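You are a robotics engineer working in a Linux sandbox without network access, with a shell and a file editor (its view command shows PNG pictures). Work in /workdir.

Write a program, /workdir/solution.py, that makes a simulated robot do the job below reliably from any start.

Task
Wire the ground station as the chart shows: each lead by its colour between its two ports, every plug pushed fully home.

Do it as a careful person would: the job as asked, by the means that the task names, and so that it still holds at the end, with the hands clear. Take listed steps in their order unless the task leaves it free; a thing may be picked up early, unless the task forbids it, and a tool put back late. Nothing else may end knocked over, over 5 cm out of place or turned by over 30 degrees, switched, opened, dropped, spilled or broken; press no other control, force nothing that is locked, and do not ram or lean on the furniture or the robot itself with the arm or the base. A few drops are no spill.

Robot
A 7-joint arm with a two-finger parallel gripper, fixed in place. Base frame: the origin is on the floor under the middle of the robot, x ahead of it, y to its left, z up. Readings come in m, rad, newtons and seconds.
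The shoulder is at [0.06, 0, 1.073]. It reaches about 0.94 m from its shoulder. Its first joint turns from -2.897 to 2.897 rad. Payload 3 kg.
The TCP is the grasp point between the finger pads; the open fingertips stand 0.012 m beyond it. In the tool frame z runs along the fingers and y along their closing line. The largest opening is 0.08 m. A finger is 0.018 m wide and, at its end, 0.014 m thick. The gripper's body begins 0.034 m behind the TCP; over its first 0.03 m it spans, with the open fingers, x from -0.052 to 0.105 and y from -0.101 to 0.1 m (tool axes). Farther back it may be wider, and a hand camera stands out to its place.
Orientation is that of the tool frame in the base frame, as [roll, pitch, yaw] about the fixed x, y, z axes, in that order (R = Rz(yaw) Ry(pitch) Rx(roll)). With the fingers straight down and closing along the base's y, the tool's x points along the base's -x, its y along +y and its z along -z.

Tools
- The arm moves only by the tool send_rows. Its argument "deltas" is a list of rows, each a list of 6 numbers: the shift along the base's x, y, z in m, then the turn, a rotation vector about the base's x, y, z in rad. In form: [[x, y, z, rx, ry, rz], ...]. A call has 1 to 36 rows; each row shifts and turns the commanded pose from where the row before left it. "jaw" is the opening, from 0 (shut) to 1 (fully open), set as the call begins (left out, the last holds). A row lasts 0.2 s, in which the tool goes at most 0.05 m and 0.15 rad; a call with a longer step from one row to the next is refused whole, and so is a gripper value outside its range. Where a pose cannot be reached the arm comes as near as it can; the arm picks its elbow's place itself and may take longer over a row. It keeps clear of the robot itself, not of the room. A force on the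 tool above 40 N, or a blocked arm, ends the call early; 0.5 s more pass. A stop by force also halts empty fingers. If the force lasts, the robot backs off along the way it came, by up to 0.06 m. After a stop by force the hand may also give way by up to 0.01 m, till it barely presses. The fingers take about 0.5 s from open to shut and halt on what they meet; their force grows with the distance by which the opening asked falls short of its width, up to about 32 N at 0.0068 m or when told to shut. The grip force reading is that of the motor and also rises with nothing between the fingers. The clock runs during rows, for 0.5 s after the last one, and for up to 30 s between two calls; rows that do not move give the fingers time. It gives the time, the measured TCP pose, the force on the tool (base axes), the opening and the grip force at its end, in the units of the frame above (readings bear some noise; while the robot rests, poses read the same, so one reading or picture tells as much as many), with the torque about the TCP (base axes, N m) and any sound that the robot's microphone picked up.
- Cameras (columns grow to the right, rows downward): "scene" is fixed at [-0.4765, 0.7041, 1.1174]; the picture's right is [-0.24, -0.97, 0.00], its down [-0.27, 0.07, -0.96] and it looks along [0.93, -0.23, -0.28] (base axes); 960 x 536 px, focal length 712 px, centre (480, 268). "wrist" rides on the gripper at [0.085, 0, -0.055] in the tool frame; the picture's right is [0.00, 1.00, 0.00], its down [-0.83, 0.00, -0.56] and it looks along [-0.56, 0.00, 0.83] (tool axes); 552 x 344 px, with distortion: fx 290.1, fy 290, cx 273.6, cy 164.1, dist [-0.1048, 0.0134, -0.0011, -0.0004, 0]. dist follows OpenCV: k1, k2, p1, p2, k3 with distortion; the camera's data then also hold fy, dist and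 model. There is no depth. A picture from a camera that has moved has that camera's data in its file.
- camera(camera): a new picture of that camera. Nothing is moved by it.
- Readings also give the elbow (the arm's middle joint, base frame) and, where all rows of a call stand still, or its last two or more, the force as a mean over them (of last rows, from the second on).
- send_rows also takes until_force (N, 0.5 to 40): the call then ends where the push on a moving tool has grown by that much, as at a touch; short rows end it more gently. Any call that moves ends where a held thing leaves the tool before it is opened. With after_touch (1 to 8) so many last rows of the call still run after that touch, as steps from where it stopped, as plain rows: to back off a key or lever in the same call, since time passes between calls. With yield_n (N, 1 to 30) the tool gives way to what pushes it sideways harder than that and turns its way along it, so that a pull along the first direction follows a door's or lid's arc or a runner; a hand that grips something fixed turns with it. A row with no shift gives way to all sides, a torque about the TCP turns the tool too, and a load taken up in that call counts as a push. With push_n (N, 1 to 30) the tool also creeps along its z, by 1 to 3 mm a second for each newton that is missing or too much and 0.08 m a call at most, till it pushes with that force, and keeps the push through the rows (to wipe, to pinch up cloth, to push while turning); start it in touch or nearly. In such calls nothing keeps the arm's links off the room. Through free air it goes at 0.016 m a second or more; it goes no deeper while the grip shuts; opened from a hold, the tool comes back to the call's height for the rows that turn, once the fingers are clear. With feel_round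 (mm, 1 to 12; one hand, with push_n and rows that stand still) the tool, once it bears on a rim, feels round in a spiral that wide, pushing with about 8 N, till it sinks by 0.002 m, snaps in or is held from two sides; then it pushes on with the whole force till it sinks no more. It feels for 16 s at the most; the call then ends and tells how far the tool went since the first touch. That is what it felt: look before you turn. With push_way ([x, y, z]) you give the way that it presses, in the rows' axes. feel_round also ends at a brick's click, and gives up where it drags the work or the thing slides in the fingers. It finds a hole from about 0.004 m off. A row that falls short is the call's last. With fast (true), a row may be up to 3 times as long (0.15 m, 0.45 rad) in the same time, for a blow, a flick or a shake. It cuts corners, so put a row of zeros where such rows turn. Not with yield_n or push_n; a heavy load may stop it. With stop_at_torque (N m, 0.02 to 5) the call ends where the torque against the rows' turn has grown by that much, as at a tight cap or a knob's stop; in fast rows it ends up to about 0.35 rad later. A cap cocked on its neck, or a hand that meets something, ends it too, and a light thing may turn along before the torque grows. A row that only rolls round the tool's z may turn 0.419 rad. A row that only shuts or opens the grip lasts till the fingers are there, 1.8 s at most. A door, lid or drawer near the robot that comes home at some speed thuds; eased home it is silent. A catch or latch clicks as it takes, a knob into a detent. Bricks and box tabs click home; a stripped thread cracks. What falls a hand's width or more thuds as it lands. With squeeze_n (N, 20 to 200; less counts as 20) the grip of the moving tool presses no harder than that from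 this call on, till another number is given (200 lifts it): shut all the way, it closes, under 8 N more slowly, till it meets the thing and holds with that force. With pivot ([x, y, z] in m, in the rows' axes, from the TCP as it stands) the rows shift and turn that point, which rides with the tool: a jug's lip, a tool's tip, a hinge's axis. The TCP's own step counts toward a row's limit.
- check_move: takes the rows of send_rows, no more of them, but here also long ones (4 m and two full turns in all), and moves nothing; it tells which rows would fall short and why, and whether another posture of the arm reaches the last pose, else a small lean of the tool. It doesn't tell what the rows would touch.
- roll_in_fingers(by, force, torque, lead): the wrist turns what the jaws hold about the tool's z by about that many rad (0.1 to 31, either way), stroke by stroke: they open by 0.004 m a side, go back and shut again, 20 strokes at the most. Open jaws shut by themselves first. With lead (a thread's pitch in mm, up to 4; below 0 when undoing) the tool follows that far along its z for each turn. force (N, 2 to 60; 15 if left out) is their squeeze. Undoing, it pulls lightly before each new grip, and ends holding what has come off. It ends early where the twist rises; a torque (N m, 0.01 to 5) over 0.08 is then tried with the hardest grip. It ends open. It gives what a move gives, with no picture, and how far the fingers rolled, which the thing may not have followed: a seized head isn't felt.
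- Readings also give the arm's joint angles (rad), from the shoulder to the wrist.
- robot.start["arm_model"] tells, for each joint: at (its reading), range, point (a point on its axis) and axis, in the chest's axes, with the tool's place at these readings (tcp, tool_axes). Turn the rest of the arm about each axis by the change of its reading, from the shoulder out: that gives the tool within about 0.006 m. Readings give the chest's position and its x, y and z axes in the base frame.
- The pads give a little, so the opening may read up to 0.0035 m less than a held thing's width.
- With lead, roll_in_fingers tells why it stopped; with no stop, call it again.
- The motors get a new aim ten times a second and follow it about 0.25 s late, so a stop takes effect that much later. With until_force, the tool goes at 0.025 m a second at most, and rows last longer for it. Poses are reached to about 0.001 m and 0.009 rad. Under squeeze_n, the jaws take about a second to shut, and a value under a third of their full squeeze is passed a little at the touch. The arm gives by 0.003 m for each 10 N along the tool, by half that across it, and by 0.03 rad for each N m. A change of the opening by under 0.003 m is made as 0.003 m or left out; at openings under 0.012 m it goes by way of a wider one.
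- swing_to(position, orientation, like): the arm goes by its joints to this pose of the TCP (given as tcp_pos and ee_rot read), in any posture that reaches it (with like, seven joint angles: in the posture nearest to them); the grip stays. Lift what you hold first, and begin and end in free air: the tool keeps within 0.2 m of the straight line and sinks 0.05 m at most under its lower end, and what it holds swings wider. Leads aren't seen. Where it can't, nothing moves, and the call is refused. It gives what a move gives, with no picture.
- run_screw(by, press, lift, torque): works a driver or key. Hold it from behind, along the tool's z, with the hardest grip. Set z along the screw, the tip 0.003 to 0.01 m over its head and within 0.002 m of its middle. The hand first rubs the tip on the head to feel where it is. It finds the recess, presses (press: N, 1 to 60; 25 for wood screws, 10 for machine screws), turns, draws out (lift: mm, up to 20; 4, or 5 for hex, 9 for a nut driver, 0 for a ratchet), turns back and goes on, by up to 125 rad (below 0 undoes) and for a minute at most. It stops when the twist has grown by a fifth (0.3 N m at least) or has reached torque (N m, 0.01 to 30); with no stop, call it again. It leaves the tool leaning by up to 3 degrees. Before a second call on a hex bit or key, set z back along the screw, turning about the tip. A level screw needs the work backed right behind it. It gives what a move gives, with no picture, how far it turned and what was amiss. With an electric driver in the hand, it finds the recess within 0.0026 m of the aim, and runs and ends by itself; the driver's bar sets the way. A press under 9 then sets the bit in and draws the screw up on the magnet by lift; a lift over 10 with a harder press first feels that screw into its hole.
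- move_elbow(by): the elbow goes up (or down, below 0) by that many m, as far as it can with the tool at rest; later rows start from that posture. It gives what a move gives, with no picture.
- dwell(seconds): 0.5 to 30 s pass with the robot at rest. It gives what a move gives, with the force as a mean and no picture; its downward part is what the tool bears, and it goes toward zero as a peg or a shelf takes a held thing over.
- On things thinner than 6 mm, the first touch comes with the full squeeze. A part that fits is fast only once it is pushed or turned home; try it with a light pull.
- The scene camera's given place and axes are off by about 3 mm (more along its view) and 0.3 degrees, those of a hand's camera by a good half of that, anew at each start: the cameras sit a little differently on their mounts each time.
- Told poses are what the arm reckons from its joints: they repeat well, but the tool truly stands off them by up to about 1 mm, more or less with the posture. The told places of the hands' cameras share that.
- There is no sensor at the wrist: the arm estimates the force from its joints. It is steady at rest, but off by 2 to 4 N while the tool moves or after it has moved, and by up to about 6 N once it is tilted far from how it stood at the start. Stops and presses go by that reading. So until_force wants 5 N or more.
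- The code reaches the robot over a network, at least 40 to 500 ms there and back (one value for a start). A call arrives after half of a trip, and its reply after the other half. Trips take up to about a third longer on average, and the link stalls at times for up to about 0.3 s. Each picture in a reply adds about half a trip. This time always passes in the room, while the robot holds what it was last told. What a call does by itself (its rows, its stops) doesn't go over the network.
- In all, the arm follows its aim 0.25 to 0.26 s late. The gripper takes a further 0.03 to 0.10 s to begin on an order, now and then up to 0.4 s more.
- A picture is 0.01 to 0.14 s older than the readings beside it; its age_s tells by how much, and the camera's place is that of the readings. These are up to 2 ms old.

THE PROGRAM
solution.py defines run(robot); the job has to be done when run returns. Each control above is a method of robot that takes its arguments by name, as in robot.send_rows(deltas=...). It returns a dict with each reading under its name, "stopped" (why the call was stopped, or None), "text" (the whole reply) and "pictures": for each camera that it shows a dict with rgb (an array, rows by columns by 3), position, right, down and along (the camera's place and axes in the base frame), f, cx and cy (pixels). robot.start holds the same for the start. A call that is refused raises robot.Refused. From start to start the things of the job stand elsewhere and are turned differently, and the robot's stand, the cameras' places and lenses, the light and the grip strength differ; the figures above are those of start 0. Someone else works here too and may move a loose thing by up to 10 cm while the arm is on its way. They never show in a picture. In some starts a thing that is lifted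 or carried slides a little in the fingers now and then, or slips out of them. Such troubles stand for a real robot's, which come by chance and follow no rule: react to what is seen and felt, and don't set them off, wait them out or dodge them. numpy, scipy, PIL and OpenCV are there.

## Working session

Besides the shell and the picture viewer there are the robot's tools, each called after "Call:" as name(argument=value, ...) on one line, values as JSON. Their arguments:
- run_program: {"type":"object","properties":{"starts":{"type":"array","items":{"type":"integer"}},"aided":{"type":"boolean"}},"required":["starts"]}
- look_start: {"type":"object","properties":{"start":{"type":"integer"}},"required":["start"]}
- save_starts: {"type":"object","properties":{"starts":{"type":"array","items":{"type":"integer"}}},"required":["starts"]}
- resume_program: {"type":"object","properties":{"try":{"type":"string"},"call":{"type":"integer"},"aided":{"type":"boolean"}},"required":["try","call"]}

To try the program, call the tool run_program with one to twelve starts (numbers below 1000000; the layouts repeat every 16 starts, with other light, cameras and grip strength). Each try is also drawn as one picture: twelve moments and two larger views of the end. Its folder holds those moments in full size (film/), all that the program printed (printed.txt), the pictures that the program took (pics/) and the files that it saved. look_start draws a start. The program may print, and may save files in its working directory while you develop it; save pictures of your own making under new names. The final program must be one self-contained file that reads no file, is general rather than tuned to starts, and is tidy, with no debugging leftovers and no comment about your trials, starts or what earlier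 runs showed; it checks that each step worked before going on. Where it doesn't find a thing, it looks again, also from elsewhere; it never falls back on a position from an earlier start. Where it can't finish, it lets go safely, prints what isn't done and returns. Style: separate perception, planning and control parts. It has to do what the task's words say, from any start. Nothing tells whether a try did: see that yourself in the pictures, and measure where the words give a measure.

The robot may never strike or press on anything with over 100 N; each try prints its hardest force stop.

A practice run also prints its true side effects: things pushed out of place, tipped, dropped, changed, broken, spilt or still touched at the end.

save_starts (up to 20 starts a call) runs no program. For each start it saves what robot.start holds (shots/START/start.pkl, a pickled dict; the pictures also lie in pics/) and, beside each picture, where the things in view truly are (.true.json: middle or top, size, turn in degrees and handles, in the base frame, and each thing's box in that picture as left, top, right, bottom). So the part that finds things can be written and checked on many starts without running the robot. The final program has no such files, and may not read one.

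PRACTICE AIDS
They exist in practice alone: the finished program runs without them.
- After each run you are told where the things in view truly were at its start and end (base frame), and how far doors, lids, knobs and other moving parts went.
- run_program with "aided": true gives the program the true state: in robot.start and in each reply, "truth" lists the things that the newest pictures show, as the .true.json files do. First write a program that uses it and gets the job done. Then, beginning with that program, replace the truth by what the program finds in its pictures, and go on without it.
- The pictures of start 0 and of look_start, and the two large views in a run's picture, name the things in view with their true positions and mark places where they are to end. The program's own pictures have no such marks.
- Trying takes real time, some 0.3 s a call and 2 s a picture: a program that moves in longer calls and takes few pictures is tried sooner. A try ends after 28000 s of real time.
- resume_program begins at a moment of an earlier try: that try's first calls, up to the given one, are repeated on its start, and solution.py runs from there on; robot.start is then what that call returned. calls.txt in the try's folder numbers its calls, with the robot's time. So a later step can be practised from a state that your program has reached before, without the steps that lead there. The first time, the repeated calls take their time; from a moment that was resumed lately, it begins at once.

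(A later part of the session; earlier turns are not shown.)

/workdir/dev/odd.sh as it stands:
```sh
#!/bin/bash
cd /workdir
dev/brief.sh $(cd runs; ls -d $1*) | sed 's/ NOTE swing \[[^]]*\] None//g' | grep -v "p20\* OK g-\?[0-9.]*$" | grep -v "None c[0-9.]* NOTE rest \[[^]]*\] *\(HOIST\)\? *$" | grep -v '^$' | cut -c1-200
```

Call:
run_program(starts=[240,242,244,248,249,252])

```text
start 240: the program ran to its end; ended at 1356 s after 640 calls; force stops 0; side effects: none; picture: runs/040_start240/film.png
truly, at the start (base frame, m): red lead middle [0.127, 0.741, 0.743]; red plug middle [0.238, 0.794, 0.746], turned -78.0 degrees; red plug middle [0.25, 0.736, 0.746], turned -78.0 degrees; white lead middle [0.247, 0.607, 0.743]; white plug middle [0.339, 0.693, 0.746], turned -61.0 degrees; white plug middle [0.368, 0.64, 0.746], turned -61.0 degrees; green lead middle [0.322, 0.484, 0.743]; green plug middle [0.412, 0.568, 0.746], turned -61.0 degrees; green plug middle [0.441, 0.516, 0.746], turned -61.0 degrees; yellow lead middle [0.313, 0.341, 0.741]; yellow plug middle [0.37, 0.452, 0.746], turned -41.0 degrees; yellow plug middle [0.415, 0.413, 0.746], turned -41.0 degrees; blue lead middle [0.53, 0.271, 0.743]; blue plug middle [0.614, 0.362, 0.746], turned -57.0 degrees; blue plug middle [0.646, 0.311, 0.746], turned -57.0 degrees
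truly, at the end (base frame, m): red lead middle [0.494, 0.463, 0.758]; red plug middle [0.463, 0.627, 0.776], turned -45.0 degrees; red plug middle [0.658, 0.432, 0.777], turned -43.0 degrees; white lead middle [0.563, 0.379, 0.767]; white plug middle [0.694, 0.4, 0.776], turned -45.0 degrees; white plug middle [0.589, 0.504, 0.776], turned 125.0 degrees; green lead middle [0.278, 0.662, 0.765]; green plug middle [0.398, 0.692, 0.776], turned -150.0 degrees; green plug middle [0.301, 0.788, 0.776], turned -45.0 degrees; yellow lead middle [0.387, 0.585, 0.758]; yellow plug middle [0.337, 0.756, 0.776], turned -45.0 degrees; yellow plug middle [0.556, 0.537, 0.776], turned -45.0 degrees; blue lead middle [0.401, 0.544, 0.757]; blue plug middle [0.522, 0.568, 0.776], turned -45.0 degrees; blue plug middle [0.43, 0.66, 0.776], turned -45.0 degrees
All five leads are wired as the chart shows.
seated 10 t 1356.3 surveys 24

start 242: the program ran to its end; ended at 1284 s after 572 calls; force stops 0; side effects: none; picture: runs/040_start242/film.png
truly, at the start (base frame, m): red lead middle [0.0, 0.548, 0.744]; red plug middle [0.085, 0.64, 0.746], turned -56.0 degrees; red plug middle [0.115, 0.587, 0.747], turned -56.0 degrees; white lead middle [0.107, 0.541, 0.743]; white plug middle [0.213, 0.608, 0.746], turned -72.0 degrees; white plug middle [0.233, 0.551, 0.746], turned -72.0 degrees; green lead middle [0.226, 0.358, 0.743]; green plug middle [0.249, 0.479, 0.746], turned -25.0 degrees; green plug middle [0.303, 0.454, 0.746], turned -25.0 degrees; yellow lead middle [0.301, 0.316, 0.743]; yellow plug middle [0.347, 0.433, 0.746], turned -35.0 degrees; yellow plug middle [0.396, 0.398, 0.746], turned -35.0 degrees; blue lead middle [0.405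, 0.199, 0.743]; blue plug middle [0.495, 0.284, 0.746], turned -61.0 degrees; blue plug middle [0.524, 0.231, 0.746], turned -61.0 degrees
truly, at the end (base frame, m): red lead middle [0.355, 0.397, 0.765]; red plug middle [0.517, 0.361, 0.776], turned -45.0 degrees; red plug middle [0.322, 0.556, 0.776], turned -32.0 degrees; white lead middle [0.416, 0.301, 0.756]; white plug middle [0.448, 0.433, 0.776], turned -45.0 degrees; white plug middle [0.552, 0.329, 0.776], turned -45.0 degrees; green lead middle [0.135, 0.593, 0.766]; green plug middle [0.256, 0.621, 0.776], turned -11.0 degrees; green plug middle [0.16, 0.717, 0.776], turned -45.0 degrees; yellow lead middle [0.246, 0.515, 0.757]; yellow plug middle [0.196, 0.685, 0.776], turned -45.0 degrees; yellow plug middle [0.415, 0.466, 0.776], turned -45.0 degrees; blue lead middle [0.253, 0.462, 0.755]; blue plug middle [0.289, 0.589, 0.776], turned -45.0 degrees; blue plug middle [0.381, 0.497, 0.776], turned -45.0 degrees
All five leads are wired as the chart shows.
seated 10 t 1283.6 surveys 20

start 244: the program ran to its end; ended at 1261 s after 579 calls; force stops 0; side effects: none; picture: runs/040_start244/film.png
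truly, at the start (base frame, m): red lead middle [0.033, 0.517, 0.743]; red plug middle [0.063, 0.636, 0.746], turned -29.0 degrees; red plug middle [0.116, 0.607, 0.746], turned -29.0 degrees; white lead middle [0.137, 0.433, 0.744]; white plug middle [0.165, 0.555, 0.746], turned -24.0 degrees; white plug middle [0.219, 0.529, 0.746], turned -30.0 degrees; green lead middle [0.182, 0.392, 0.743]; green plug middle [0.245, 0.497, 0.746], turned -41.0 degrees; green plug middle [0.287, 0.456, 0.746], turned -45.0 degrees; yellow lead middle [0.309, 0.31, 0.743]; yellow plug middle [0.356, 0.427, 0.746], turned -36.0 degrees; yellow plug middle [0.404, 0.392, 0.746], turned -36.0 degrees; blue lead middle [0.345, 0.173, 0.743]; blue plug middle [0.389, 0.287, 0.746], turned -35.0 degrees; blue plug middle [0.438, 0.253, 0.746], turned -35.0 degrees; wiring chart middle [0.507, 0.734, 0.963], turned -48.0 degrees
truly, at the end (base frame, m): red lead middle [0.351, 0.394, 0.757]; red plug middle [0.322, 0.556, 0.776], turned -45.0 degrees; red plug middle [0.517, 0.361, 0.776], turned -45.0 degrees; white lead middle [0.426, 0.303, 0.767]; white plug middle [0.552, 0.329, 0.776], turned 69.0 degrees; white plug middle [0.448, 0.433, 0.776], turned -45.0 degrees; green lead middle [0.126, 0.59, 0.756]; green plug middle [0.16, 0.718, 0.776], turned -45.0 degrees; green plug middle [0.256, 0.621, 0.776], turned -45.0 degrees; yellow lead middle [0.244, 0.517, 0.759]; yellow plug middle [0.196, 0.685, 0.776], turned -45.0 degrees; yellow plug middle [0.415, 0.466, 0.776], turned -45.0 degrees; blue lead middle [0.261, 0.474, 0.757]; blue plug middle [0.381, 0.497, 0.776], turned -45.0 degrees; blue plug middle [0.289, 0.589, 0.777], turned -45.0 degrees
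All five leads are wired as the chart shows.
seated 10 t 1261.3 surveys 21

start 248: the program did not end by itself; ended at 1247 s after 571 calls; force stops 0; side effects: ground white lead a is still touched; picture: runs/040_start248/film.png
truly, at the start (base frame, m): red lead middle [0.433, 0.198, 0.743]; red plug middle [0.556, 0.188, 0.746], turned -109.0 degrees; red plug middle [0.537, 0.131, 0.746], turned -109.0 degrees; white lead middle [0.513, 0.036, 0.743]; white plug middle [0.631, 0.079, 0.746], turned -84.0 degrees; white plug middle [0.637, 0.019, 0.746], turned -84.0 degrees; green lead middle [0.442, -0.086, 0.743]; green plug middle [0.564, -0.069, 0.746], turned -97.0 degrees; green plug middle [0.557, -0.129, 0.746], turned -97.0 degrees; yellow lead middle [0.426, -0.251, 0.744]; yellow plug middle [0.543, -0.203, 0.746], turned -83.0 degrees; yellow plug middle [0.549, -0.255, 0.746], turned -78.0 degrees; blue lead middle [0.43, -0.307, 0.744]; blue plug middle [0.553, -0.332, 0.746], turned -114.0 degrees; blue plug middle [0.523, -0.383, 0.746], turned -117.0 degrees
truly, at the end (base frame, m): white lead middle [0.524, -0.172, 1.034]; white plug middle [0.585, -0.194, 1.224], turned -90.0 degrees; white plug middle [0.52, -0.161, 0.813], turned 93.0 degrees; green lead middle [0.556, 0.124, 0.758]; green plug middle [0.671, 0.194, 0.776], turned -90.0 degrees; green plug middle [0.671, 0.058, 0.776], turned -90.0 degrees; yellow lead middle [0.59, -0.01, 0.767]; yellow plug middle [0.673, 0.146, 0.776], turned 91.0 degrees; yellow plug middle [0.673, -0.164, 0.776], turned 49.0 degrees; blue lead middle [0.556, -0.05, 0.755]; blue plug middle [0.669, 0.012, 0.776], turned -90.0 degrees; blue plug middle [0.671, -0.118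, 0.776], turned -90.0 degrees

start 249: the program ran to its end; ended at 1106 s after 486 calls; force stops 0; side effects: none; picture: runs/040_start249/film.png
truly, at the start (base frame, m): red lead middle [0.13, 0.485, 0.743]; red plug middle [0.157, 0.606, 0.746], turned -25.0 degrees; red plug middle [0.209, 0.578, 0.746], turned -29.0 degrees; white lead middle [0.231, 0.497, 0.743]; white plug middle [0.293, 0.606, 0.746], turned -39.0 degrees; white plug middle [0.337, 0.565, 0.746], turned -45.0 degrees; green lead middle [0.299, 0.387, 0.743]; green plug middle [0.372, 0.486, 0.746], turned -51.0 degrees; green plug middle [0.41, 0.44, 0.746], turned -51.0 degrees; yellow lead middle [0.225, 0.294, 0.741]; yellow plug middle [0.297, 0.397, 0.747], turned -48.0 degrees; yellow plug middle [0.336, 0.352, 0.746], turned -49.0 degrees; blue lead middle [0.385, 0.156, 0.742]; blue plug middle [0.453, 0.259, 0.746], turned -48.0 degrees; blue plug middle [0.494, 0.214, 0.746], turned -48.0 degrees
truly, at the end (base frame, m): red lead middle [0.43, 0.399, 0.768]; red plug middle [0.587, 0.361, 0.776], turned -45.0 degrees; red plug middle [0.392, 0.556, 0.776], turned -45.0 degrees; white lead middle [0.492, 0.308, 0.766]; white plug middle [0.623, 0.329, 0.776], turned -45.0 degrees; white plug middle [0.518, 0.433, 0.776], turned 112.0 degrees; green lead middle [0.207, 0.592, 0.766]; green plug middle [0.327, 0.621, 0.776], turned 133.0 degrees; green plug middle [0.231, 0.717, 0.776], turned -45.0 degrees; yellow lead middle [0.315, 0.516, 0.758]; yellow plug middle [0.267, 0.685, 0.776], turned -45.0 degrees; yellow plug middle [0.486, 0.466, 0.776], turned -45.0 degrees; blue lead middle [0.324, 0.461, 0.756]; blue plug middle [0.359,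 0.588, 0.776], turned -45.0 degrees; blue plug middle [0.452, 0.497, 0.776], turned -45.0 degrees
All five leads are wired as the chart shows.
seated 10 t 1105.9 surveys 17

start 252: the program ran to its end; ended at 1137 s after 547 calls; force stops 0; side effects: none; picture: runs/040_start252/film.png
truly, at the start (base frame, m): red lead middle [0.148, 0.615, 0.743]; red plug middle [0.178, 0.734, 0.746], turned -28.0 degrees; red plug middle [0.231, 0.706, 0.746], turned -28.0 degrees; white lead middle [0.225, 0.484, 0.743]; white plug middle [0.257, 0.605, 0.746], turned -29.0 degrees; white plug middle [0.31, 0.577, 0.746], turned -29.0 degrees; green lead middle [0.359, 0.436, 0.743]; green plug middle [0.381, 0.557, 0.746], turned -28.0 degrees; green plug middle [0.434, 0.528, 0.746], turned -28.0 degrees; yellow lead middle [0.334, 0.327, 0.743]; yellow plug middle [0.391, 0.438, 0.746], turned -41.0 degrees; yellow plug middle [0.436, 0.399, 0.746], turned -41.0 degrees; blue lead middle [0.45, 0.2, 0.743]; blue plug middle [0.485, 0.318, 0.746], turned -31.0 degrees; blue plug middle [0.537, 0.287, 0.746], turned -31.0 degrees
truly, at the end (base frame, m): red lead middle [0.423, 0.461, 0.761]; red plug middle [0.392, 0.627, 0.776], turned -45.0 degrees; red plug middle [0.587, 0.432, 0.776], turned -45.0 degrees; white lead middle [0.49, 0.368, 0.757]; white plug middle [0.623, 0.399, 0.776], turned 135.0 degrees; white plug middle [0.518, 0.504, 0.776], turned 135.0 degrees; green lead middle [0.201, 0.657, 0.755]; green plug middle [0.231, 0.788, 0.776], turned -45.0 degrees; green plug middle [0.327, 0.692, 0.776], turned -45.0 degrees; yellow lead middle [0.314, 0.585, 0.763]; yellow plug middle [0.267, 0.756, 0.776], turned -45.0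 degrees; yellow plug middle [0.486, 0.537, 0.776], turned -45.0 degrees; blue lead middle [0.323, 0.534, 0.755]; blue plug middle [0.36, 0.66, 0.776], turned -45.0 degrees; blue plug middle [0.451, 0.568, 0.776], turned -45.0 degrees
All five leads are wired as the chart shows.
seated 10 t 1136.7 surveys 21
```

```bash
cd /workdir; dev/odd.sh $(ls runs | tail -1 | cut -c1-3)
```

```text
# 040_start240
m0 10/10 NOTE squeezed red 0.0266 NOTE squeezed green 0.0336 NOTE squeezed blue 0.0298 NOTE squeezed yellow 0.0384 NOTE squeezed white 0.0273
m1 7/10 red@-18>None c1.5 NOTE run-in 0.035 1.5 NOTE rest [-171.  162.]
m3 7/10 white@122>None c1.5 NOTE run-in 0.035 2.4 NOTE rest [-62. 162.]
m9 7/8 yellow@306>1 c2.0 NOTE run-in 0.05 2.1 MISS
m10 7/8 yellow@309>6 c3.1 NOTE run-in 0.05 2.4 MISS
m11 7/8 yellow@333>6 c1.8 NOTE run-in 0.035 1.8 MISS
m12 7/8
m15 5/6 blue@556>3 c1.3 NOTE run-in 0.035 1.5 NOTE HOIST [338. 109.] p20 p24 NOTE rock -0.06 p30 NOTE rock -0.049 p30 NOTE rock -0.014 FAIL g-4.5 REFUSED 0.0122 NOTE rest [126. 160.]
m23 0/0 0:0.2/90 1:-0.8/91 2:-0.6/90 3:-0.9/92 4:-2.3/93 5:-1.3/94 6:-1.7/89 7:-1.9/93 8:-0.7/83 9:-1.4/93
# 040_start242
m0 10/10 NOTE squeezed red 0.0348 NOTE squeezed green 0.0297 NOTE squeezed blue 0.0375 NOTE squeezed yellow 0.027 NOTE squeezed white 0.0275
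m1 7/10 red@24>None c1.7 NOTE run-in 0.035 1.7 NOTE rest [-171.  156.] HOIST
m3 8/10 white@131>None c3.2 NOTE run-in 0.035 3.4 MISS
m4 8/10 white@144>None c2.4 NOTE run-in -0.055 2.6 NOTE rest [-62. 162.] HOIST NOTE elbow [ 0.8 -0.3  0.6] NOTE elbow [1.4 0.4 0.5] NOTE elbow [1.2 0.3 0.6]
m5 8/10 green@264>0 c1.3 NOTE run-in 0.035 1.4 NOTE HOIST [150. 108.] NOTE elbow [ 0.8 -0.3  0.5] NOTE elbow [ 1.  -0.1  0.6] p20 p24* NOTE rock -0.049 OK g-2.4
m6 8/9 green@142>None c1.3 NOTE rest [196. 162.] NOTE elbow [0.8 0.5 0.4]
m8 7/8 yellow@354>1 c1.3 NOTE run-in 0.035 1.3 MISS
m9 8/8 yellow@352>1 c1.3 NOTE run-in 0.035 1.3 MISS
m10 8/8 yellow@364>6 c2.6 NOTE run-in -0.055 2.6 p20 feel p24* NOTE rock 0.06 OK g6.0
m14 4/4 white@-60>9 c0.2 NOTE HOIST [390. 108.] p20 p24 NOTE rock -0.059 p30 NOTE rock 0.031 p30 NOTE rock 0.011 FAIL g3.6 REFUSED 0.0119 NOTE rest [552. 162.]
m16 3/3 white@554>9 c0.0 p20 p24 NOTE rock -0.034 p30* NOTE rock -0.019 OK g-2.1
m19 0/0 0:-0.1/93 1:-0.6/92 2:-0.3/92 3:0.0/93 4:-2.0/93 5:-1.3/93 6:-1.1/89 7:-1.4/94 8:-0.5/93 9:-1.2/94
# 040_start244
m0 10/10 NOTE squeezed red 0.0274 NOTE squeezed green 0.0343 NOTE squeezed blue 0.03 NOTE squeezed yellow 0.0383 NOTE squeezed white 0.0271
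m1 7/10 red@20>None c1.4 NOTE run-in 0.035 1.5 MISS
m2 8/10 red@21>None c2.2 NOTE run-in 0.05 1.9 MISS
m3 8/10 red@10>None c2.2 NOTE run-in -0.04 2.2 NOTE rest [-171.  162.]
m5 8/10 white@141>None c1.3 NOTE run-in 0.035 1.3 MISS
m6 9/10 white@140>None c1.3 NOTE run-in 0.035 1.4 MISS
m7 9/10 white@155>None c2.8 NOTE run-in -0.055 2.8 NOTE rest [-62. 162.] HOIST NOTE elbow [ 1.  -0.2  0.4] NOTE elbow [1.4 0.4 0.5]
m12 5/6 blue@501>3 c1.3 NOTE run-in 0.035 1.5 NOTE HOIST [329. 108.] NOTE elbow [ 0.7 -0.5  0.3] p20 p24 NOTE rock -0.006 p30 NOTE rock -0.006 p30 NOTE rock -0.001 FAIL g-3.1 REFUSED 0.0122 NOTE rest 
m20 0/0 0:-0.0/94 1:-0.2/92 2:-0.3/92 3:-0.0/94 4:-2.0/94 5:-1.2/94 6:-1.2/88 7:-1.1/94 8:-0.7/92 9:-1.4/93
# 040_start248Traceback (most recent call last):
  File "<stdin>", line 4, in <module>
FileNotFoundError: [Errno 2] No such file or directory: '/workdir/runs/040_start248/log.txt'
```

```bash
cd /workdir && ls -la --time-style=full-iso runs/040_start248 runs/040_start240 | cut -c20-; cat runs/040_start248/printed.txt | tail; tail -12 runs/040_start248/calls.txt; for r in runs/040*; do echo $r $(stat -c %y $r/pics/$(ls -t $r/pics | head -1)) $(stat -c %y $r/pics/$(ls -t $r/pics | tail -1)) $(stat -c %y $r/film.png); done; echo; tail -4 runs/013_start121/calls.txt; cat runs/013_start121/printed.txt | tail -3;  for r in runs/013*; do echo $r $(stat -c %y $r/film.png) $(tail -1 $r/calls.txt); done; free -g; nproc
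```

```text
t agent    4096 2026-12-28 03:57:36.708930290 +0000 .
t agent    4096 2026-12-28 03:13:43.672834055 +0000 ..
t agent   13672 1970-01-01 00:00:00.000000000 +0000 calls.txt
t agent    4096 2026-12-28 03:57:36.552930284 +0000 film
t agent 1437217 1970-01-01 00:00:00.000000000 +0000 film.png
t agent   78156 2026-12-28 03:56:53.470201943 +0000 log.txt
t agent 2334695 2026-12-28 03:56:54.628928752 +0000 maps.png
t agent   12288 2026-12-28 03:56:48.560928530 +0000 pics
t agent      75 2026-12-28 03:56:53.464928710 +0000 printed.txt
t agent   89237 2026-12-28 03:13:40.352562345 +0000 solution.py
t agent   73995 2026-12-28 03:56:53.476928710 +0000 state.pkl



t agent    4096 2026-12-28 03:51:31.500916942 +0000 .
t agent    4096 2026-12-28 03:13:43.672834055 +0000 ..
t agent   12116 1970-01-01 00:00:00.000000000 +0000 calls.txt
t agent    4096 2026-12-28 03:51:31.360916937 +0000 film
t agent 1399431 1970-01-01 00:00:00.000000000 +0000 film.png
t agent   12288 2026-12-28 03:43:26.667556432 +0000 pics
t agent       0 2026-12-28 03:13:44.253064043 +0000 printed.txt
t agent   89237 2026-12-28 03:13:43.680213287 +0000 solution.py
560 1195.4 s send_rows
561 1195.6 s camera
562 1200.3 s send_rows
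563 1200.5 s camera
564 1202.9 s send_rows
565 1203.8 s send_rows
566 1205.9 s send_rows
567 1207.0 s send_rows
568 1208.2 s send_rows
569 1210.7 s send_rows
570 1228.4 s send_rows
571 1247.3 s send_rows
runs/040_start240 1970-01-01 00:00:00.000000000 +0000 1970-01-01 00:00:00.000000000 +0000 1970-01-01 00:00:00.000000000 +0000
runs/040_start242 1970-01-01 00:00:00.000000000 +0000 1970-01-01 00:00:00.000000000 +0000 1970-01-01 00:00:00.000000000 +0000
runs/040_start244 1970-01-01 00:00:00.000000000 +0000 1970-01-01 00:00:00.000000000 +0000 1970-01-01 00:00:00.000000000 +0000
runs/040_start248 1970-01-01 00:00:00.000000000 +0000 1970-01-01 00:00:00.000000000 +0000 1970-01-01 00:00:00.000000000 +0000
runs/040_start249 1970-01-01 00:00:00.000000000 +0000 1970-01-01 00:00:00.000000000 +0000 1970-01-01 00:00:00.000000000 +0000
runs/040_start252 1970-01-01 00:00:00.000000000 +0000 1970-01-01 00:00:00.000000000 +0000 1970-01-01 00:00:00.000000000 +0000

316 651.3 s send_rows
317 654.0 s send_rows
318 670.3 s send_rows
319 676.6 s send_rows
runs/013_start112 1970-01-01 00:00:00.000000000 +0000 410 909.8 s send_rows
runs/013_start114 1970-01-01 00:00:00.000000000 +0000 391 1034.9 s send_rows
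runs/013_start116 1970-01-01 00:00:00.000000000 +0000 396 879.0 s send_rows
runs/013_start117 1970-01-01 00:00:00.000000000 +0000 390 972.0 s send_rows
runs/013_start118 1970-01-01 00:00:00.000000000 +0000 666 1466.8 s send_rows
runs/013_start119 1970-01-01 00:00:00.000000000 +0000 461 1125.4 s send_rows
runs/013_start120
runs/013_start121 1970-01-01 00:00:00.000000000 +0000 319 676.6 s send_rows
runs/013_start122 1970-01-01 00:00:00.000000000 +0000 394 953.2 s send_rows
runs/013_start124 1970-01-01 00:00:00.000000000 +0000 591 1482.1 s send_rows
runs/013_start125
runs/013_start126
               total        used        free      shared  buff/cache   available
Mem:               3           0           3           0           0           3
Swap:              0           0           0
2stat: cannot statx 'runs/013_start120/film.png': No such file or directory
tail: cannot open 'runs/013_start120/calls.txt' for reading: No such file or directory
stat: cannot statx 'runs/013_start125/film.png': No such file or directory
tail: cannot open 'runs/013_start125/calls.txt' for reading: No such file or directory
stat: cannot statx 'runs/013_start126/film.png': No such file or directory
tail: cannot open 'runs/013_start126/calls.txt' for reading: No such file or directory
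```

View /workdir/runs/040_start248/film.png

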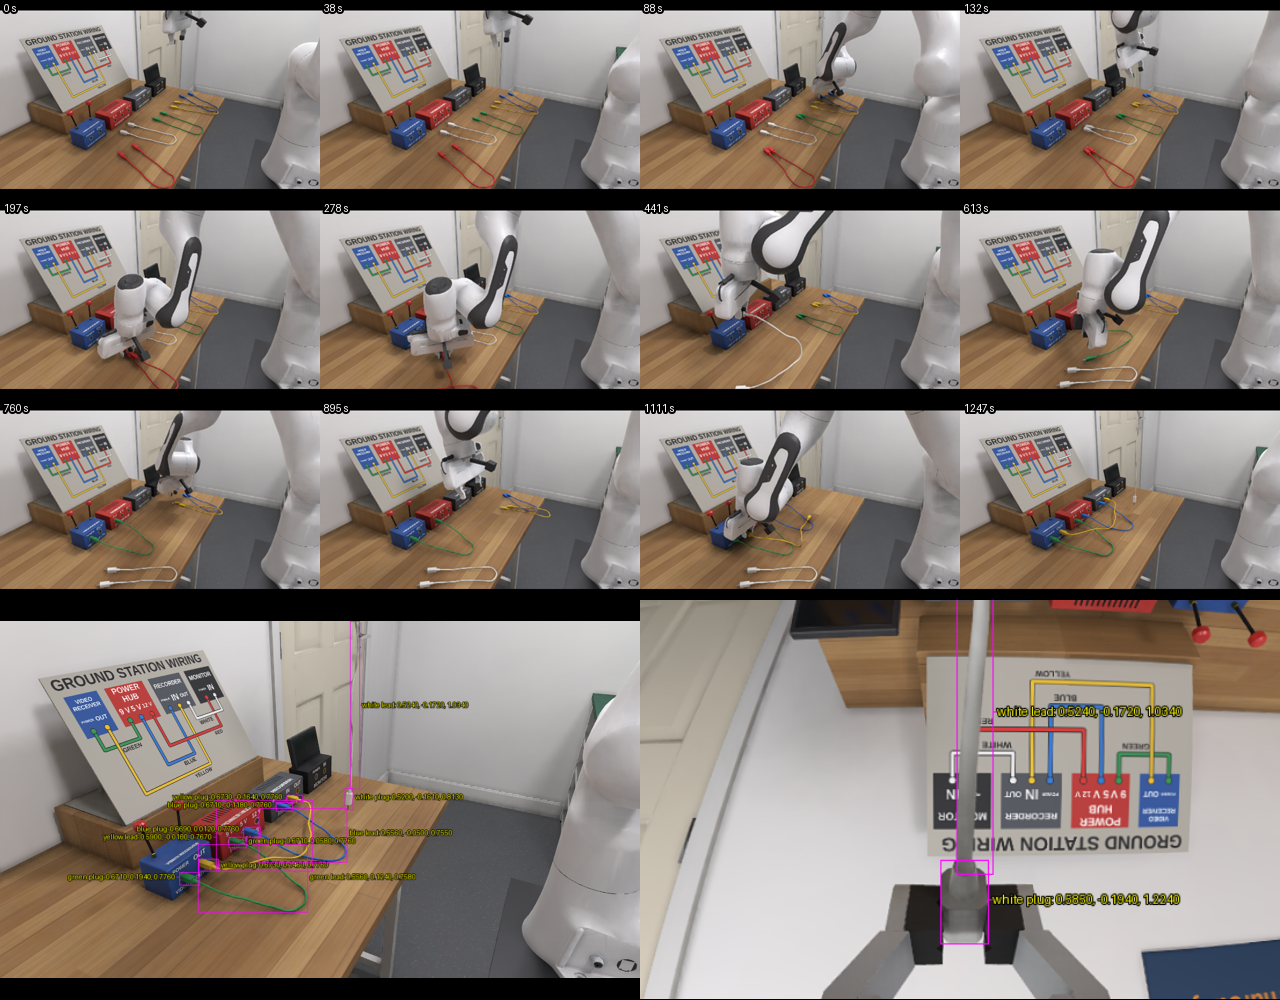

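```bash
cd /workdir && ls && ls src dev old && cat build.sh && wc -l src/* && grep -n "RUN_INS" -r src
```

```text
build.sh
dev
old
pics
runs
shots
solution.py
src
start0
dev:
brief.sh
closeups.py
collect.py
crowd.py
debug.py
ed.py
elb.py
force.py
geo.py
ins.py
jams.py
lib.py
load.py
mont.py
odd.sh
pick.py
plough.py
ports0.npy
rock.py
rough.npy
runlib.py
shed.py
slide.py
steps.py
t1.py
t10.py
t11.py
t12.py
t13.py
t2.py
t3.py
t4.py
t5.py
t6.py
t7.py
t8.py
t9.py

old:
final_028.py
src_010
src_013
src_015
src_017
src_023
src_025
src_027
src_039

src:
a_base.py
b_station.py
c_chart.py
d_leads.py
e_plan.py
f_arm.py
g_job.py
#!/bin/bash
cd /workdir
if [ "$1" = final ]; then cat src/*.py | grep -v '#DBG' > solution.py; else cat src/*.py dev/debug.py > solution.py; echo "$2" >> solution.py; fi
python3 -c "import ast;ast.parse(open('solution.py').read())"
  195 src/a_base.py
  206 src/b_station.py
   67 src/c_chart.py
  310 src/d_leads.py
  432 src/e_plan.py
  130 src/f_arm.py
  401 src/g_job.py
 1741 total
src/e_plan.py:11:RUN_INS = {0.0: 0.0, 0.035: 1.3, 0.05: 1.7, -0.04: 2.2, -0.055: 2.6}     # cost by where ahead of a plug the fingers land
src/e_plan.py:157:                                (0, 0.12, -0.12), backs, (0.0015, 0.005), RUN_INS)
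src/e_plan.py:159:                   + 100 * (rise - 0.0015) + RUN_INS[run_in], flip, skew, tilt, roll, back, rise, run_in)
```

```bash
cd /workdir && cat src/e_plan.py
```

```text
# ======================================================================================
# Planning
# ======================================================================================

SHOULDER = np.array([0.06, 0.0, 1.073])
WRIST_REACH = 0.710         # shoulder to wrist with the elbow all but straight
FINGER_TIP, FINGER_HALF_WIDTH, FINGER_THICKNESS = 0.012, 0.009, 0.014
GRIP_OPENING = 0.023
GRASP_LIMIT = 3.5           # a grasp that costs more is too likely to catch something else
RUN_INS = {0.0: 0.0, 0.035: 1.3, 0.05: 1.7, -0.04: 2.2, -0.055: 2.6}     # cost by where ahead of a plug the fingers land
USUAL_TILT = 0.2
CARRY_HEIGHT, CARRY_LANE = 0.07, 0.11    # a held plug travels this high and at least this far from the row
APPROACH_HEIGHT = 0.10      # and comes to its port from this height
HOIST_HEIGHT = 0.49         # held this high by one plug, a lead hangs clear of the bench and the other cords
LANDING_HEIGHT = 0.40       # held this high, its other plug has come down on the bench
HOIST_TILT, TRAVEL_TILT = 0.5, -0.15
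CORD_TRAIL = 0.04           # the cord leaves a held plug this far behind the TCP
TAUT_SPAN = 0.38            # from there to the lead's other plug, when that begins to be drawn along
REST_AREA = ((-0.25, 0.10, 0), (ROW_LENGTH + 0.02, 0.23, 0))     # where plugs may be laid, in the row's frame
LANDING_AREA = ((-0.20, 0.14, 0), (ROW_LENGTH, 0.24, 0))         # where a hoisted lead's other plug may come to lie
IN_THE_WAY = 0.04           # a loose plug this near a lead's ports, along the row, would end up under its cord
BERTH = 0.055               # the width of bench that a plug set aside takes

HAND_POINTS = np.vstack([
    lattice((-0.024, -0.102, 0.035), (0.024, 0.102, 0.035), 0.008),     # the body's underside
    lattice((-0.032, -0.102, 0.060), (0.032, 0.102, 0.100), 0.020),     # the body
    lattice((0.030, -0.018, 0.039), (0.053, 0.018, 0.090), 0.012),      # the box on its front
    lattice((-0.106, -0.018, 0.034), (-0.040, 0.018, 0.090), 0.012),    # the camera
    lattice((-0.055, -0.055, 0.120), (0.055, 0.055, 0.240), 0.030)])    # the wrist


def finger_points(opening):
    tip = lattice((-FINGER_HALF_WIDTH, 0, -FINGER_TIP), (FINGER_HALF_WIDTH, FINGER_THICKNESS, 0.008), 0.007)
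    root = lattice((-0.010, 0.012, 0.022), (0.010, 0.030, 0.022), 0.007)
    finger = np.vstack([tip, root]) + (0, opening / 2, 0)
    return np.vstack([finger, finger * (1, -1, 1)])


def bearing_of(point):
    return float(np.arctan2(point[1], point[0] - SHOULDER[0]))


def within_reach(pose):
    """Whether the arm reaches the pose, with the wrist's last joint short of its stops."""
    up = pose.axes[:, 2]
    to_shoulder = SHOULDER - pose.position - 0.207 * up
    rise = to_shoulder @ up
    return (np.hypot(np.linalg.norm(to_shoulder - rise * up) - 0.088, rise) < WRIST_REACH
            and -1.7 < pose.yaw - bearing_of(pose.position) < 3.3)


def drawn_within_reach(view):
    """A pose to look from, drawn toward the robot and tipped away from it as far as the reach asks."""
    for _ in range(15):
        if not within_reach(view):
            view = replace(view.shifted(-0.01 * heading(bearing_of(view.position))), tilt=view.tilt + 0.04)
    return view


class Room:
    """What the hand has to keep off: the devices with screen and aerials, the chart, and the plugs that are in."""

    def __init__(self, station, seated):
        self.station, self.row = station, station.row
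        self.boxes, numbers = [], itertools.count()
        for kind, stand in zip(DEVICE_TYPES, station.stands):
            boxes = [((-kind.width / 2, -kind.depth, -0.1), (kind.width / 2, 0, CASE_HEIGHT))]
            boxes += {"monitor": [((-0.066, -0.075, 0), (0.066, -0.034, 0.150))],
                      "receiver": [((-0.066, -0.072, 0), (0.066, -0.044, 0.152))],
                      "hub": [((-0.25, -0.40, 0), (0.35, -0.120, 0.360))]}.get(kind.name, [])
            boxes += [((offset - 0.007, 0, PORT_HEIGHT - 0.007), (offset + 0.007, 0.039, PORT_HEIGHT + 0.007))
                      for _, offset, _ in kind.ports if next(numbers) in seated]
            self.boxes.append((stand, np.array(boxes)))

    def clearance(self, points):
        gaps = []
        for stand, boxes in self.boxes:
            local = stand.local(points)[:, None]
            beyond = np.maximum(np.maximum(boxes[:, 0] - local, local - boxes[:, 1]), 0)
            gaps.append(np.sqrt((beyond ** 2).sum(2).min()))
        return min(gaps)

    def admits(self, pose, opening, margin=0.003):
        body = pose.position + HAND_POINTS @ pose.axes.T
        fingers = pose.position + finger_points(opening) @ pose.axes.T
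        return (within_reach(pose) and body[:, 2].min() > self.station.bench_z + 0.014
                and self.clearance(np.vstack([body, fingers])) > margin)

    def admits_descent(self, pose, opening):
        return all(self.admits(pose.shifted(rise * UP), opening) for rise in (0, 0.03, 0.06))


def tip_drop(pose, opening):
    """How far below the TCP the lowest corner of the fingertips lies."""
    half = opening / 2 + FINGER_THICKNESS
    return -(box_corners((-FINGER_HALF_WIDTH, -half, -FINGER_TIP), (FINGER_HALF_WIDTH, half, 0)) @ pose.axes[2]).min()


def wrist_yaws(yaw, row):
    """The heading as the wrist can reach it, going round one way or the other."""
    turned = row.yaw + wrap(yaw - row.yaw)
    return turned, turned + 2 * np.pi


def seat_pose(room, hold, port):
    """The pose in which the held plug is home in the port; None if the hand can't be there."""
    for roll in (0.0, 0.12, -0.12, 0.24, -0.24):
        pose = Pose(np.zeros(3), wrist_yaws(port.yaw, room.row)[0], -hold.pitch, roll)
        pose = pose.shifted(Plug.seated(hold.colour, port).centre - pose.axes @ hold.offset)
        if room.admits(pose, GRIP_OPENING, 0.0015):
            return pose
    return None


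@dataclass(frozen=True)
class Grasp:
    """The fingers come down run_in ahead of the pose and slide into it, which pushes a neighbouring plug away."""
    pose: Pose
    opening: float
    run_in: float = 0.0
    cost: float = 0.0

    @property
    def landing(self):
        return self.pose.shifted(self.run_in * heading(self.pose.yaw))

    def lands_on(self, points):
        """Whether the fingertips would come down on one of the points, or astride it."""
        right, out, up = Stand(self.landing.position - FINGER_TIP * self.pose.axes[:, 2], self.pose.yaw).local(points).T
        return ((abs(right) < self.opening / 2 + FINGER_THICKNESS + 0.002) & (abs(out) < FINGER_HALF_WIDTH + 0.003)
                & (up > 0)).any()


def finger_tracks(pose, inner, opening, z):
    """Points at height z that the fingertips come down on or sweep over as they shut to inner."""
    side = lattice((-0.011, inner, 0), (0.011, opening / 2 + FINGER_THICKNESS, 0), 0.002)
    flat = replace(pose, tilt=0.0, roll=0.0)
    tips = pose.position - FINGER_TIP * pose.axes[:, 2]
    return np.append(tips[:2], z) + np.vstack([side, side * (1, -1, 1)]) @ flat.axes.T


def lowered_to(pose, opening, floor):
    """The pose with the fingertips just at the floor's height, still astride the line that it was on."""
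    rise = floor + tip_drop(pose, opening) - pose.position[2]
    return pose.shifted(rise * (UP + np.tan(pose.roll) * np.cross(heading(pose.yaw), UP)))


def grasp_options(plug, clutter, for_port):
    """The ways to take a plug, the cheapest first, by how unusual each is and by what lies across the plug."""
    along = np.arange(-0.03, 0.026, 0.002)
    covered = clutter(np.array([plug.along(x) + 0.006 * UP for x in along]))
    tilts = (USUAL_TILT, 0.15, 0.28, 0.36) if for_port else (USUAL_TILT, 0.32, 0.05, -0.15, -0.35)
    backs = {back: 60 * abs(back - 0.002) + covered @ np.where(abs(along + back) < 0.0105, 1.5, 0.25)
             for back in ((0.002, 0.0, 0.005, 0.008) if for_port else (0.002, 0.008, -0.004, -0.009))}
    options = itertools.product((0,) if for_port else (0, np.pi), (0, 0.15, -0.15, 0.3, -0.3), tilts,
                                (0, 0.12, -0.12), backs, (0.0015, 0.005), RUN_INS)
    return sorted((0.3 * flip + 3 * abs(skew) + 2 * abs(tilt - USUAL_TILT) + 5 * abs(roll) + backs[back]
                   + 100 * (rise - 0.0015) + RUN_INS[run_in], flip, skew, tilt, roll, back, rise, run_in)
                  for flip, skew, tilt, roll, back, rise, run_in in options)


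def plan_grasp(room, bench, plug, port, limit):
    """The best grasp on a plug's grip: one that can go on into the port or, without a port, any that moves it."""
    bench_z, clutter, tops, best = room.station.bench_z, bench.clutter_round(plug), bench.tops_round(plug), None
    for cost, flip, skew, tilt, roll, back, rise, run_in in grasp_options(plug, clutter, bool(port)):
        if cost >= limit:
            break
        opening = GRIP_OPENING + 0.02 * abs(skew)
        for yaw in wrist_yaws(plug.yaw + flip + skew, room.row):
            pose = Pose(plug.along(-back), yaw, tilt + np.clip(plug.pitch * np.cos(flip), -0.4, 0.15), roll)
            pose = lowered_to(pose, opening, max(bench_z + rise, plug.centre[2] - BODY_WIDTH / 2))
            grasp = Grasp(pose, opening, run_in * np.cos(flip))
            if not within_reach(pose) or grasp.lands_on(tops):
                continue
            in_way = clutter(finger_tracks(grasp.landing, 0.008, opening, bench_z + 0.004)).mean()
            total = cost + in_way * (15 if rise > 0.004 else 40)
            if (total < limit and all(room.admits_descent(p, opening) for p in (grasp.landing, pose))
                    and (not port or seat_pose(room, Hold.taken(plug, pose), port))):
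                best, limit = replace(grasp, cost=total), total
    return best


def grasp_in_port(room, colour, port):
    """The grasp on a plug that is home in the port; None if the hand can't be there."""
    pose = seat_pose(room, Hold(colour, np.array([0.0, 0.0, -0.008]), -USUAL_TILT), port)
    return pose and Grasp(pose, GRIP_OPENING)


@dataclass(frozen=True)
class Step:
    """Take the plug to the port of this number or, with no port, lay it in the berth, a stretch along the row.

    The lead's other plug, its mate, should end near the place mate_to along the row; None leaves it as it is.
    """
    plug: Plug
    mate: Plug
    grasp: Grasp
    port: int = None
    berth: tuple = (-np.inf, np.inf)
    mate_to: float = None


def plan_rest(room, bench, step, near):
    """The pose in which to lay down the step's plug: near a point, on bare bench, in its berth, facing the row."""
    row, plug, pose = room.row, step.plug, step.grasp.pose
    foot = np.append(plug.centre[:2], room.station.bench_z)
    places = lattice(*REST_AREA, 0.01)
    spots = row.at(*places.T)
    costs = (30 * bench.value(cv2.blur(bench.occupied(plug.colour, 0.4), (29, 33)), spots)
             + 4 * np.linalg.norm(spots - near, axis=1) + 6 * abs(places[:, 1] - 0.16)
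             + 50 * abs(places[:, 0] - places[:, 0].clip(*step.berth)))
    if step.mate and step.mate.seat:
        costs += 50 * np.maximum(np.linalg.norm(spots - step.mate.centre, axis=1) + CORD_TRAIL - TAUT_SPAN, 0)
    for spot in spots[costs.argsort()[:400]]:
        if not within_reach(Pose(spot + 0.05 * UP + 0.02 * row.ahead, row.yaw, USUAL_TILT)):
            continue
        for off in (0, 0.5, -0.5, 1, -1):
            for yaw in wrist_yaws(pose.yaw + row.yaw + off - plug.yaw, row):
                rest = replace(pose, position=spot + turn((yaw - pose.yaw) * UP) @ (pose.position - foot), yaw=yaw)
                if room.admits_descent(rest, GRIP_OPENING):
                    return rest
    return pose


def strides(points):
    return np.linalg.norm(np.diff(points, axis=0), axis=1)


def polyline(corners):
    return np.vstack([np.linspace(a, b, int(length / 0.004) + 2)
                      for a, b, length in zip(corners, corners[1:], strides(corners))])


def dragged(point, path):
    """The track of a loose plug whose cord is drawn along the path."""
    track = [point]
    for puller in path:
        way = puller - track[-1]
        track.append(track[-1] + way * max(1 - TAUT_SPAN / np.linalg.norm(way), 0))
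    return np.array(track)


def drag_cost(bench, step, goal):
    """The risk in carrying a plug low to a goal, its loose mate trailing.

    Leads that touch may be wound round each other, a mate drawn over cords catches on them, and one that ends on the
    wrong side leaves a twist in the cord.
    """
    row, occupied = bench.row, bench.occupied(step.plug.colour, 0)
    start, end = row.local(np.array([step.plug.centre, goal]))[:, 0]
    path = polyline([step.plug.centre, row.at(end, CARRY_LANE, 0), goal]) - CORD_TRAIL * row.ahead
    track = dragged(step.mate.centre, path)
    (before, _, _), (after, out, _) = row.local(track[[0, -1]])
    crossings = int((start < before) != (end < after)) + int((end < after) != (end < step.mate_to))
    cost = (0.5 * strides(path).sum() + 6 * bench.touches_others(step.plug.colour) + 1.5 * abs(after - step.mate_to)
            + crossings ** 2 + 200 * strides(track) @ bench.value(cv2.blur(occupied, (7, 7)), track[1:]))
    if strides(track).sum() > 0.01:
        cost += 30 * bench.value(cv2.blur(occupied, (29, 33)), track[-1]) + 20 * max(CARRY_LANE - out, 0)
    return cost


def plan_hoist(bench, step, goal):
    """Lifts the whole lead free, sets the mate down on bare bench and lays the cord out in a bow toward the goal.

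    Returns the cost and the poses to pass through.
    """
    row = bench.row

    def hung_over(right, out, height, tilt=HOIST_TILT):
        return Pose(row.at(right, out - CORD_TRAIL, height), row.yaw, tilt)

    end = row.local(goal)[:2] + (0, CORD_TRAIL)
    places = lattice(*LANDING_AREA, 0.01)
    apart = (places[:, 0] - end[0]) * np.sign(step.mate_to - end[0])
    crowding = bench.value(cv2.GaussianBlur(bench.occupied(step.plug.colour, 0), (0, 0), 14), row.at(*places.T))
    costs = (2 + 35 * crowding + 1.5 * abs(places[:, 0] - step.mate_to) + 6 * abs(places[:, 1] - 0.18)
             + 3 * (apart < 0) + 100 * abs(abs(apart) - abs(apart).clip(BERTH, 0.29)))
    ways = np.column_stack([0.4 * np.sign(end[0] - places[:, 0]), np.full(len(places), 0.9)])
    landings = places[:, :2] - 0.035 * ways     # the mate tips over the way that its cord is laid
    best = next((k for k in costs.argsort() if within_reach(hung_over(*landings[k], HOIST_HEIGHT))), costs.argmin())
    landing, way, chord = landings[best], ways[best], end - landings[best]
    outward = min((CORD_LENGTH ** 2 - chord @ chord) / (2 * (CORD_LENGTH - chord @ way)), 0.16)
    right, out, _ = row.local((step.mate or step.plug).centre)
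    poses = (hung_over(right, max(out, CARRY_LANE + CORD_TRAIL), HOIST_HEIGHT), hung_over(*landing, HOIST_HEIGHT),
             hung_over(*landing, LANDING_HEIGHT),
             hung_over(*landing + outward * way, LANDING_HEIGHT - outward, 0.1))
    return costs[best], [drawn_within_reach(pose) for pose in poses]


def plan_route(bench, step, goal):
    """The safer way to bring the step's plug toward a goal, as its cost and the poses to pass through."""
    if step.mate_to is None or abs(wrap(step.grasp.pose.yaw - step.plug.yaw)) > np.pi / 2:
        return 0.0, []
    dragging = drag_cost(bench, step, goal) if step.mate else np.inf
    return min((dragging, []), plan_hoist(bench, step, goal), key=lambda route: route[0])


class Planner:
    """Chooses the steps.

    A lead drawn from under another one hooks it, and hooks add up to knots. So the leads are wired one at a time,
    and those that a finished cord would come to lie on are set aside beforehand.
    """

    def __init__(self, station, wiring):
        self.station, self.wiring = station, wiring
        self.pairs = {colour: [n for n, c in enumerate(wiring) if c == colour] for colour in COLOURS}
        self.seated = set()     # the numbers of the ports that have their plug
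        self.tries = Counter()  # steps spent on each colour since one of its plugs last went in
        self.misses = []        # places where a grasp came to nothing

    @property
    def room(self):
        return Room(self.station, self.seated)

    def room_without(self, number):
        return Room(self.station, self.seated - {number})

    def seated_plug(self, number):
        return Plug.seated(self.wiring[number], self.station.ports[number])

    def note_seated(self, number):
        self.seated.add(number)
        self.tries[self.wiring[number]] = 0

    def free_ports(self, colour):
        return [n for n in self.pairs[colour] if n not in self.seated]

    def other_port(self, number):
        return sum(self.pairs[self.wiring[number]]) - number

    def open_leads(self):
        return sorted((c for c in COLOURS if self.free_ports(c)), key=lambda c: sum(self.pairs[c]))

    def along_row(self, thing):
        return self.station.row.local(thing.centre)[0]

    def stretch(self, colours, plugs=()):
        """The part of the row that these leads' ports and these plugs take up."""
        places = [self.along_row(t) for t in [self.station.ports[n] for c in colours for n in self.pairs[c]] + [*plugs]]
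        return min(places), max(places)

    def mate_of(self, bench, plug):
        mates = [self.seated_plug(n) for n in self.pairs[plug.colour] if n in self.seated]
        return next(iter(mates + [p for p in bench.plugs_of(plug.colour) if p is not plug]), None)

    def grasp(self, bench, plug, limit, port=None):
        """The best grasp within a limit that shrinks for a plug that was missed before or isn't seen clearly."""
        misses = sum(np.linalg.norm((plug.centre - miss)[:2]) < 0.012 for miss in self.misses)
        return plan_grasp(self.room, bench, plug, port, limit - 2 * misses - 4 * max(0.75 - plug.match, 0))

    def berths(self, bench, leads):
        """The plugs that lie where earlier leads will run, each with its berth; those that go farthest come first."""
        berths, filled = [], {-1: 0, 1: 0}
        for k in range(len(leads) - 1, 0, -1):
            left, right = self.stretch(leads[:k])
            plugs = bench.plugs_of(leads[k])
            rightward = right + IN_THE_WAY + 2 * BERTH < REST_AREA[1][0] and all(
                self.along_row(p) > (left + right) / 2 for p in plugs)
            side, end = (1, right) if rightward else (-1, left)
            for plug in sorted(plugs, key=lambda p: side * self.along_row(p)):
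                margin = IN_THE_WAY + BERTH * filled[side]
                if side * (self.along_row(plug) - end) < margin - 0.012 * filled[side]:
                    berths.append((plug, end + side * (margin + 0.02), side))
                    filled[side] += 1
        return berths[::-1]

    def clearing_step(self, bench, leads):
        berths = self.berths(bench, leads)
        for plug, edge, side in berths:
            grasp = self.tries[plug.colour] < 4 and self.grasp(bench, plug, GRASP_LIMIT)
            if grasp:
                mate = self.mate_of(bench, plug)
                return Step(plug, mate, grasp, berth=tuple(sorted((edge, side * np.inf))),
                            mate_to=next((place for other, place, _ in berths if other is mate), None))
        return None

    def wiring_step(self, bench, colour, limit):
        """Takes a plug of the lead to a port, or first to a place where it can be taken properly."""
        ports, choices = self.station.ports, []
        for plug in bench.plugs_of(colour):
            mate = self.mate_of(bench, plug)
            for number in self.free_ports(colour):
                grasp = self.grasp(bench, plug, limit, ports[number])
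                if grasp:
                    mate_to = None if mate and mate.seat else self.along_row(ports[self.other_port(number)])
                    step = Step(plug, mate, grasp, number, mate_to=mate_to)
                    choices.append((grasp.cost + plan_route(bench, step, ports[number].centre)[0], step))
        if choices:
            return min(choices, key=lambda choice: choice[0])[1]
        for plug in bench.plugs_of(colour):
            grasp = self.grasp(bench, plug, limit)
            if grasp:
                return Step(plug, self.mate_of(bench, plug), grasp)
        return None

    def fresh_start(self, colour):
        """Takes a half-wired lead by its seated plug, to hoist it free, lay it anew and plug it in again."""
        for number in self.seated.intersection(self.pairs[colour]):
            grasp = grasp_in_port(self.room_without(number), colour, self.station.ports[number])
            return grasp and Step(self.seated_plug(number), None, grasp, number,
                                  mate_to=self.along_row(self.station.ports[self.other_port(number)]))
        return None

    def conflicts(self, bench, colour):
        """How many other loose plugs the lead's cord would bury, and how many it would pass on its way."""
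        others = np.array([self.along_row(p) for p in bench.loose if p.colour != colour])
        return tuple(int(((left - IN_THE_WAY / 2 < others) & (others < right + IN_THE_WAY / 2)).sum())
                     for left, right in (self.stretch([colour]), self.stretch([colour], bench.plugs_of(colour))))

    def leads_in_turn(self, bench):
        """The open leads: a half-wired one first, then those with the fewest conflicts."""
        return sorted(self.open_leads(), key=lambda c: (len(self.free_ports(c)), self.conflicts(bench, c)))

    def next_step(self, bench):
        """The next step for the lead whose turn it is; None if there is no good one."""
        colour = self.leads_in_turn(bench)[0]
        if len(self.free_ports(colour)) == 1:
            return self.wiring_step(bench, colour, GRASP_LIMIT) if self.tries[colour] < 3 else None
        clearing = self.clearing_step(bench, self.open_leads())
        if clearing and (clearing.plug.colour != colour or any(self.conflicts(bench, colour))):
            return clearing
        return self.wiring_step(bench, colour, GRASP_LIMIT) or clearing

    def way_round(self, bench):
        """A step for when there is no good one: a fresh start, another lead or, at the last, a poorer grasp."""
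        leads = self.leads_in_turn(bench)
        steps = itertools.chain(map(self.fresh_start, leads),
                                (self.wiring_step(bench, colour, limit * GRASP_LIMIT)
                                 for limit in (1, 2, 4) for colour in leads))
        return next(filter(None, steps), None)
```

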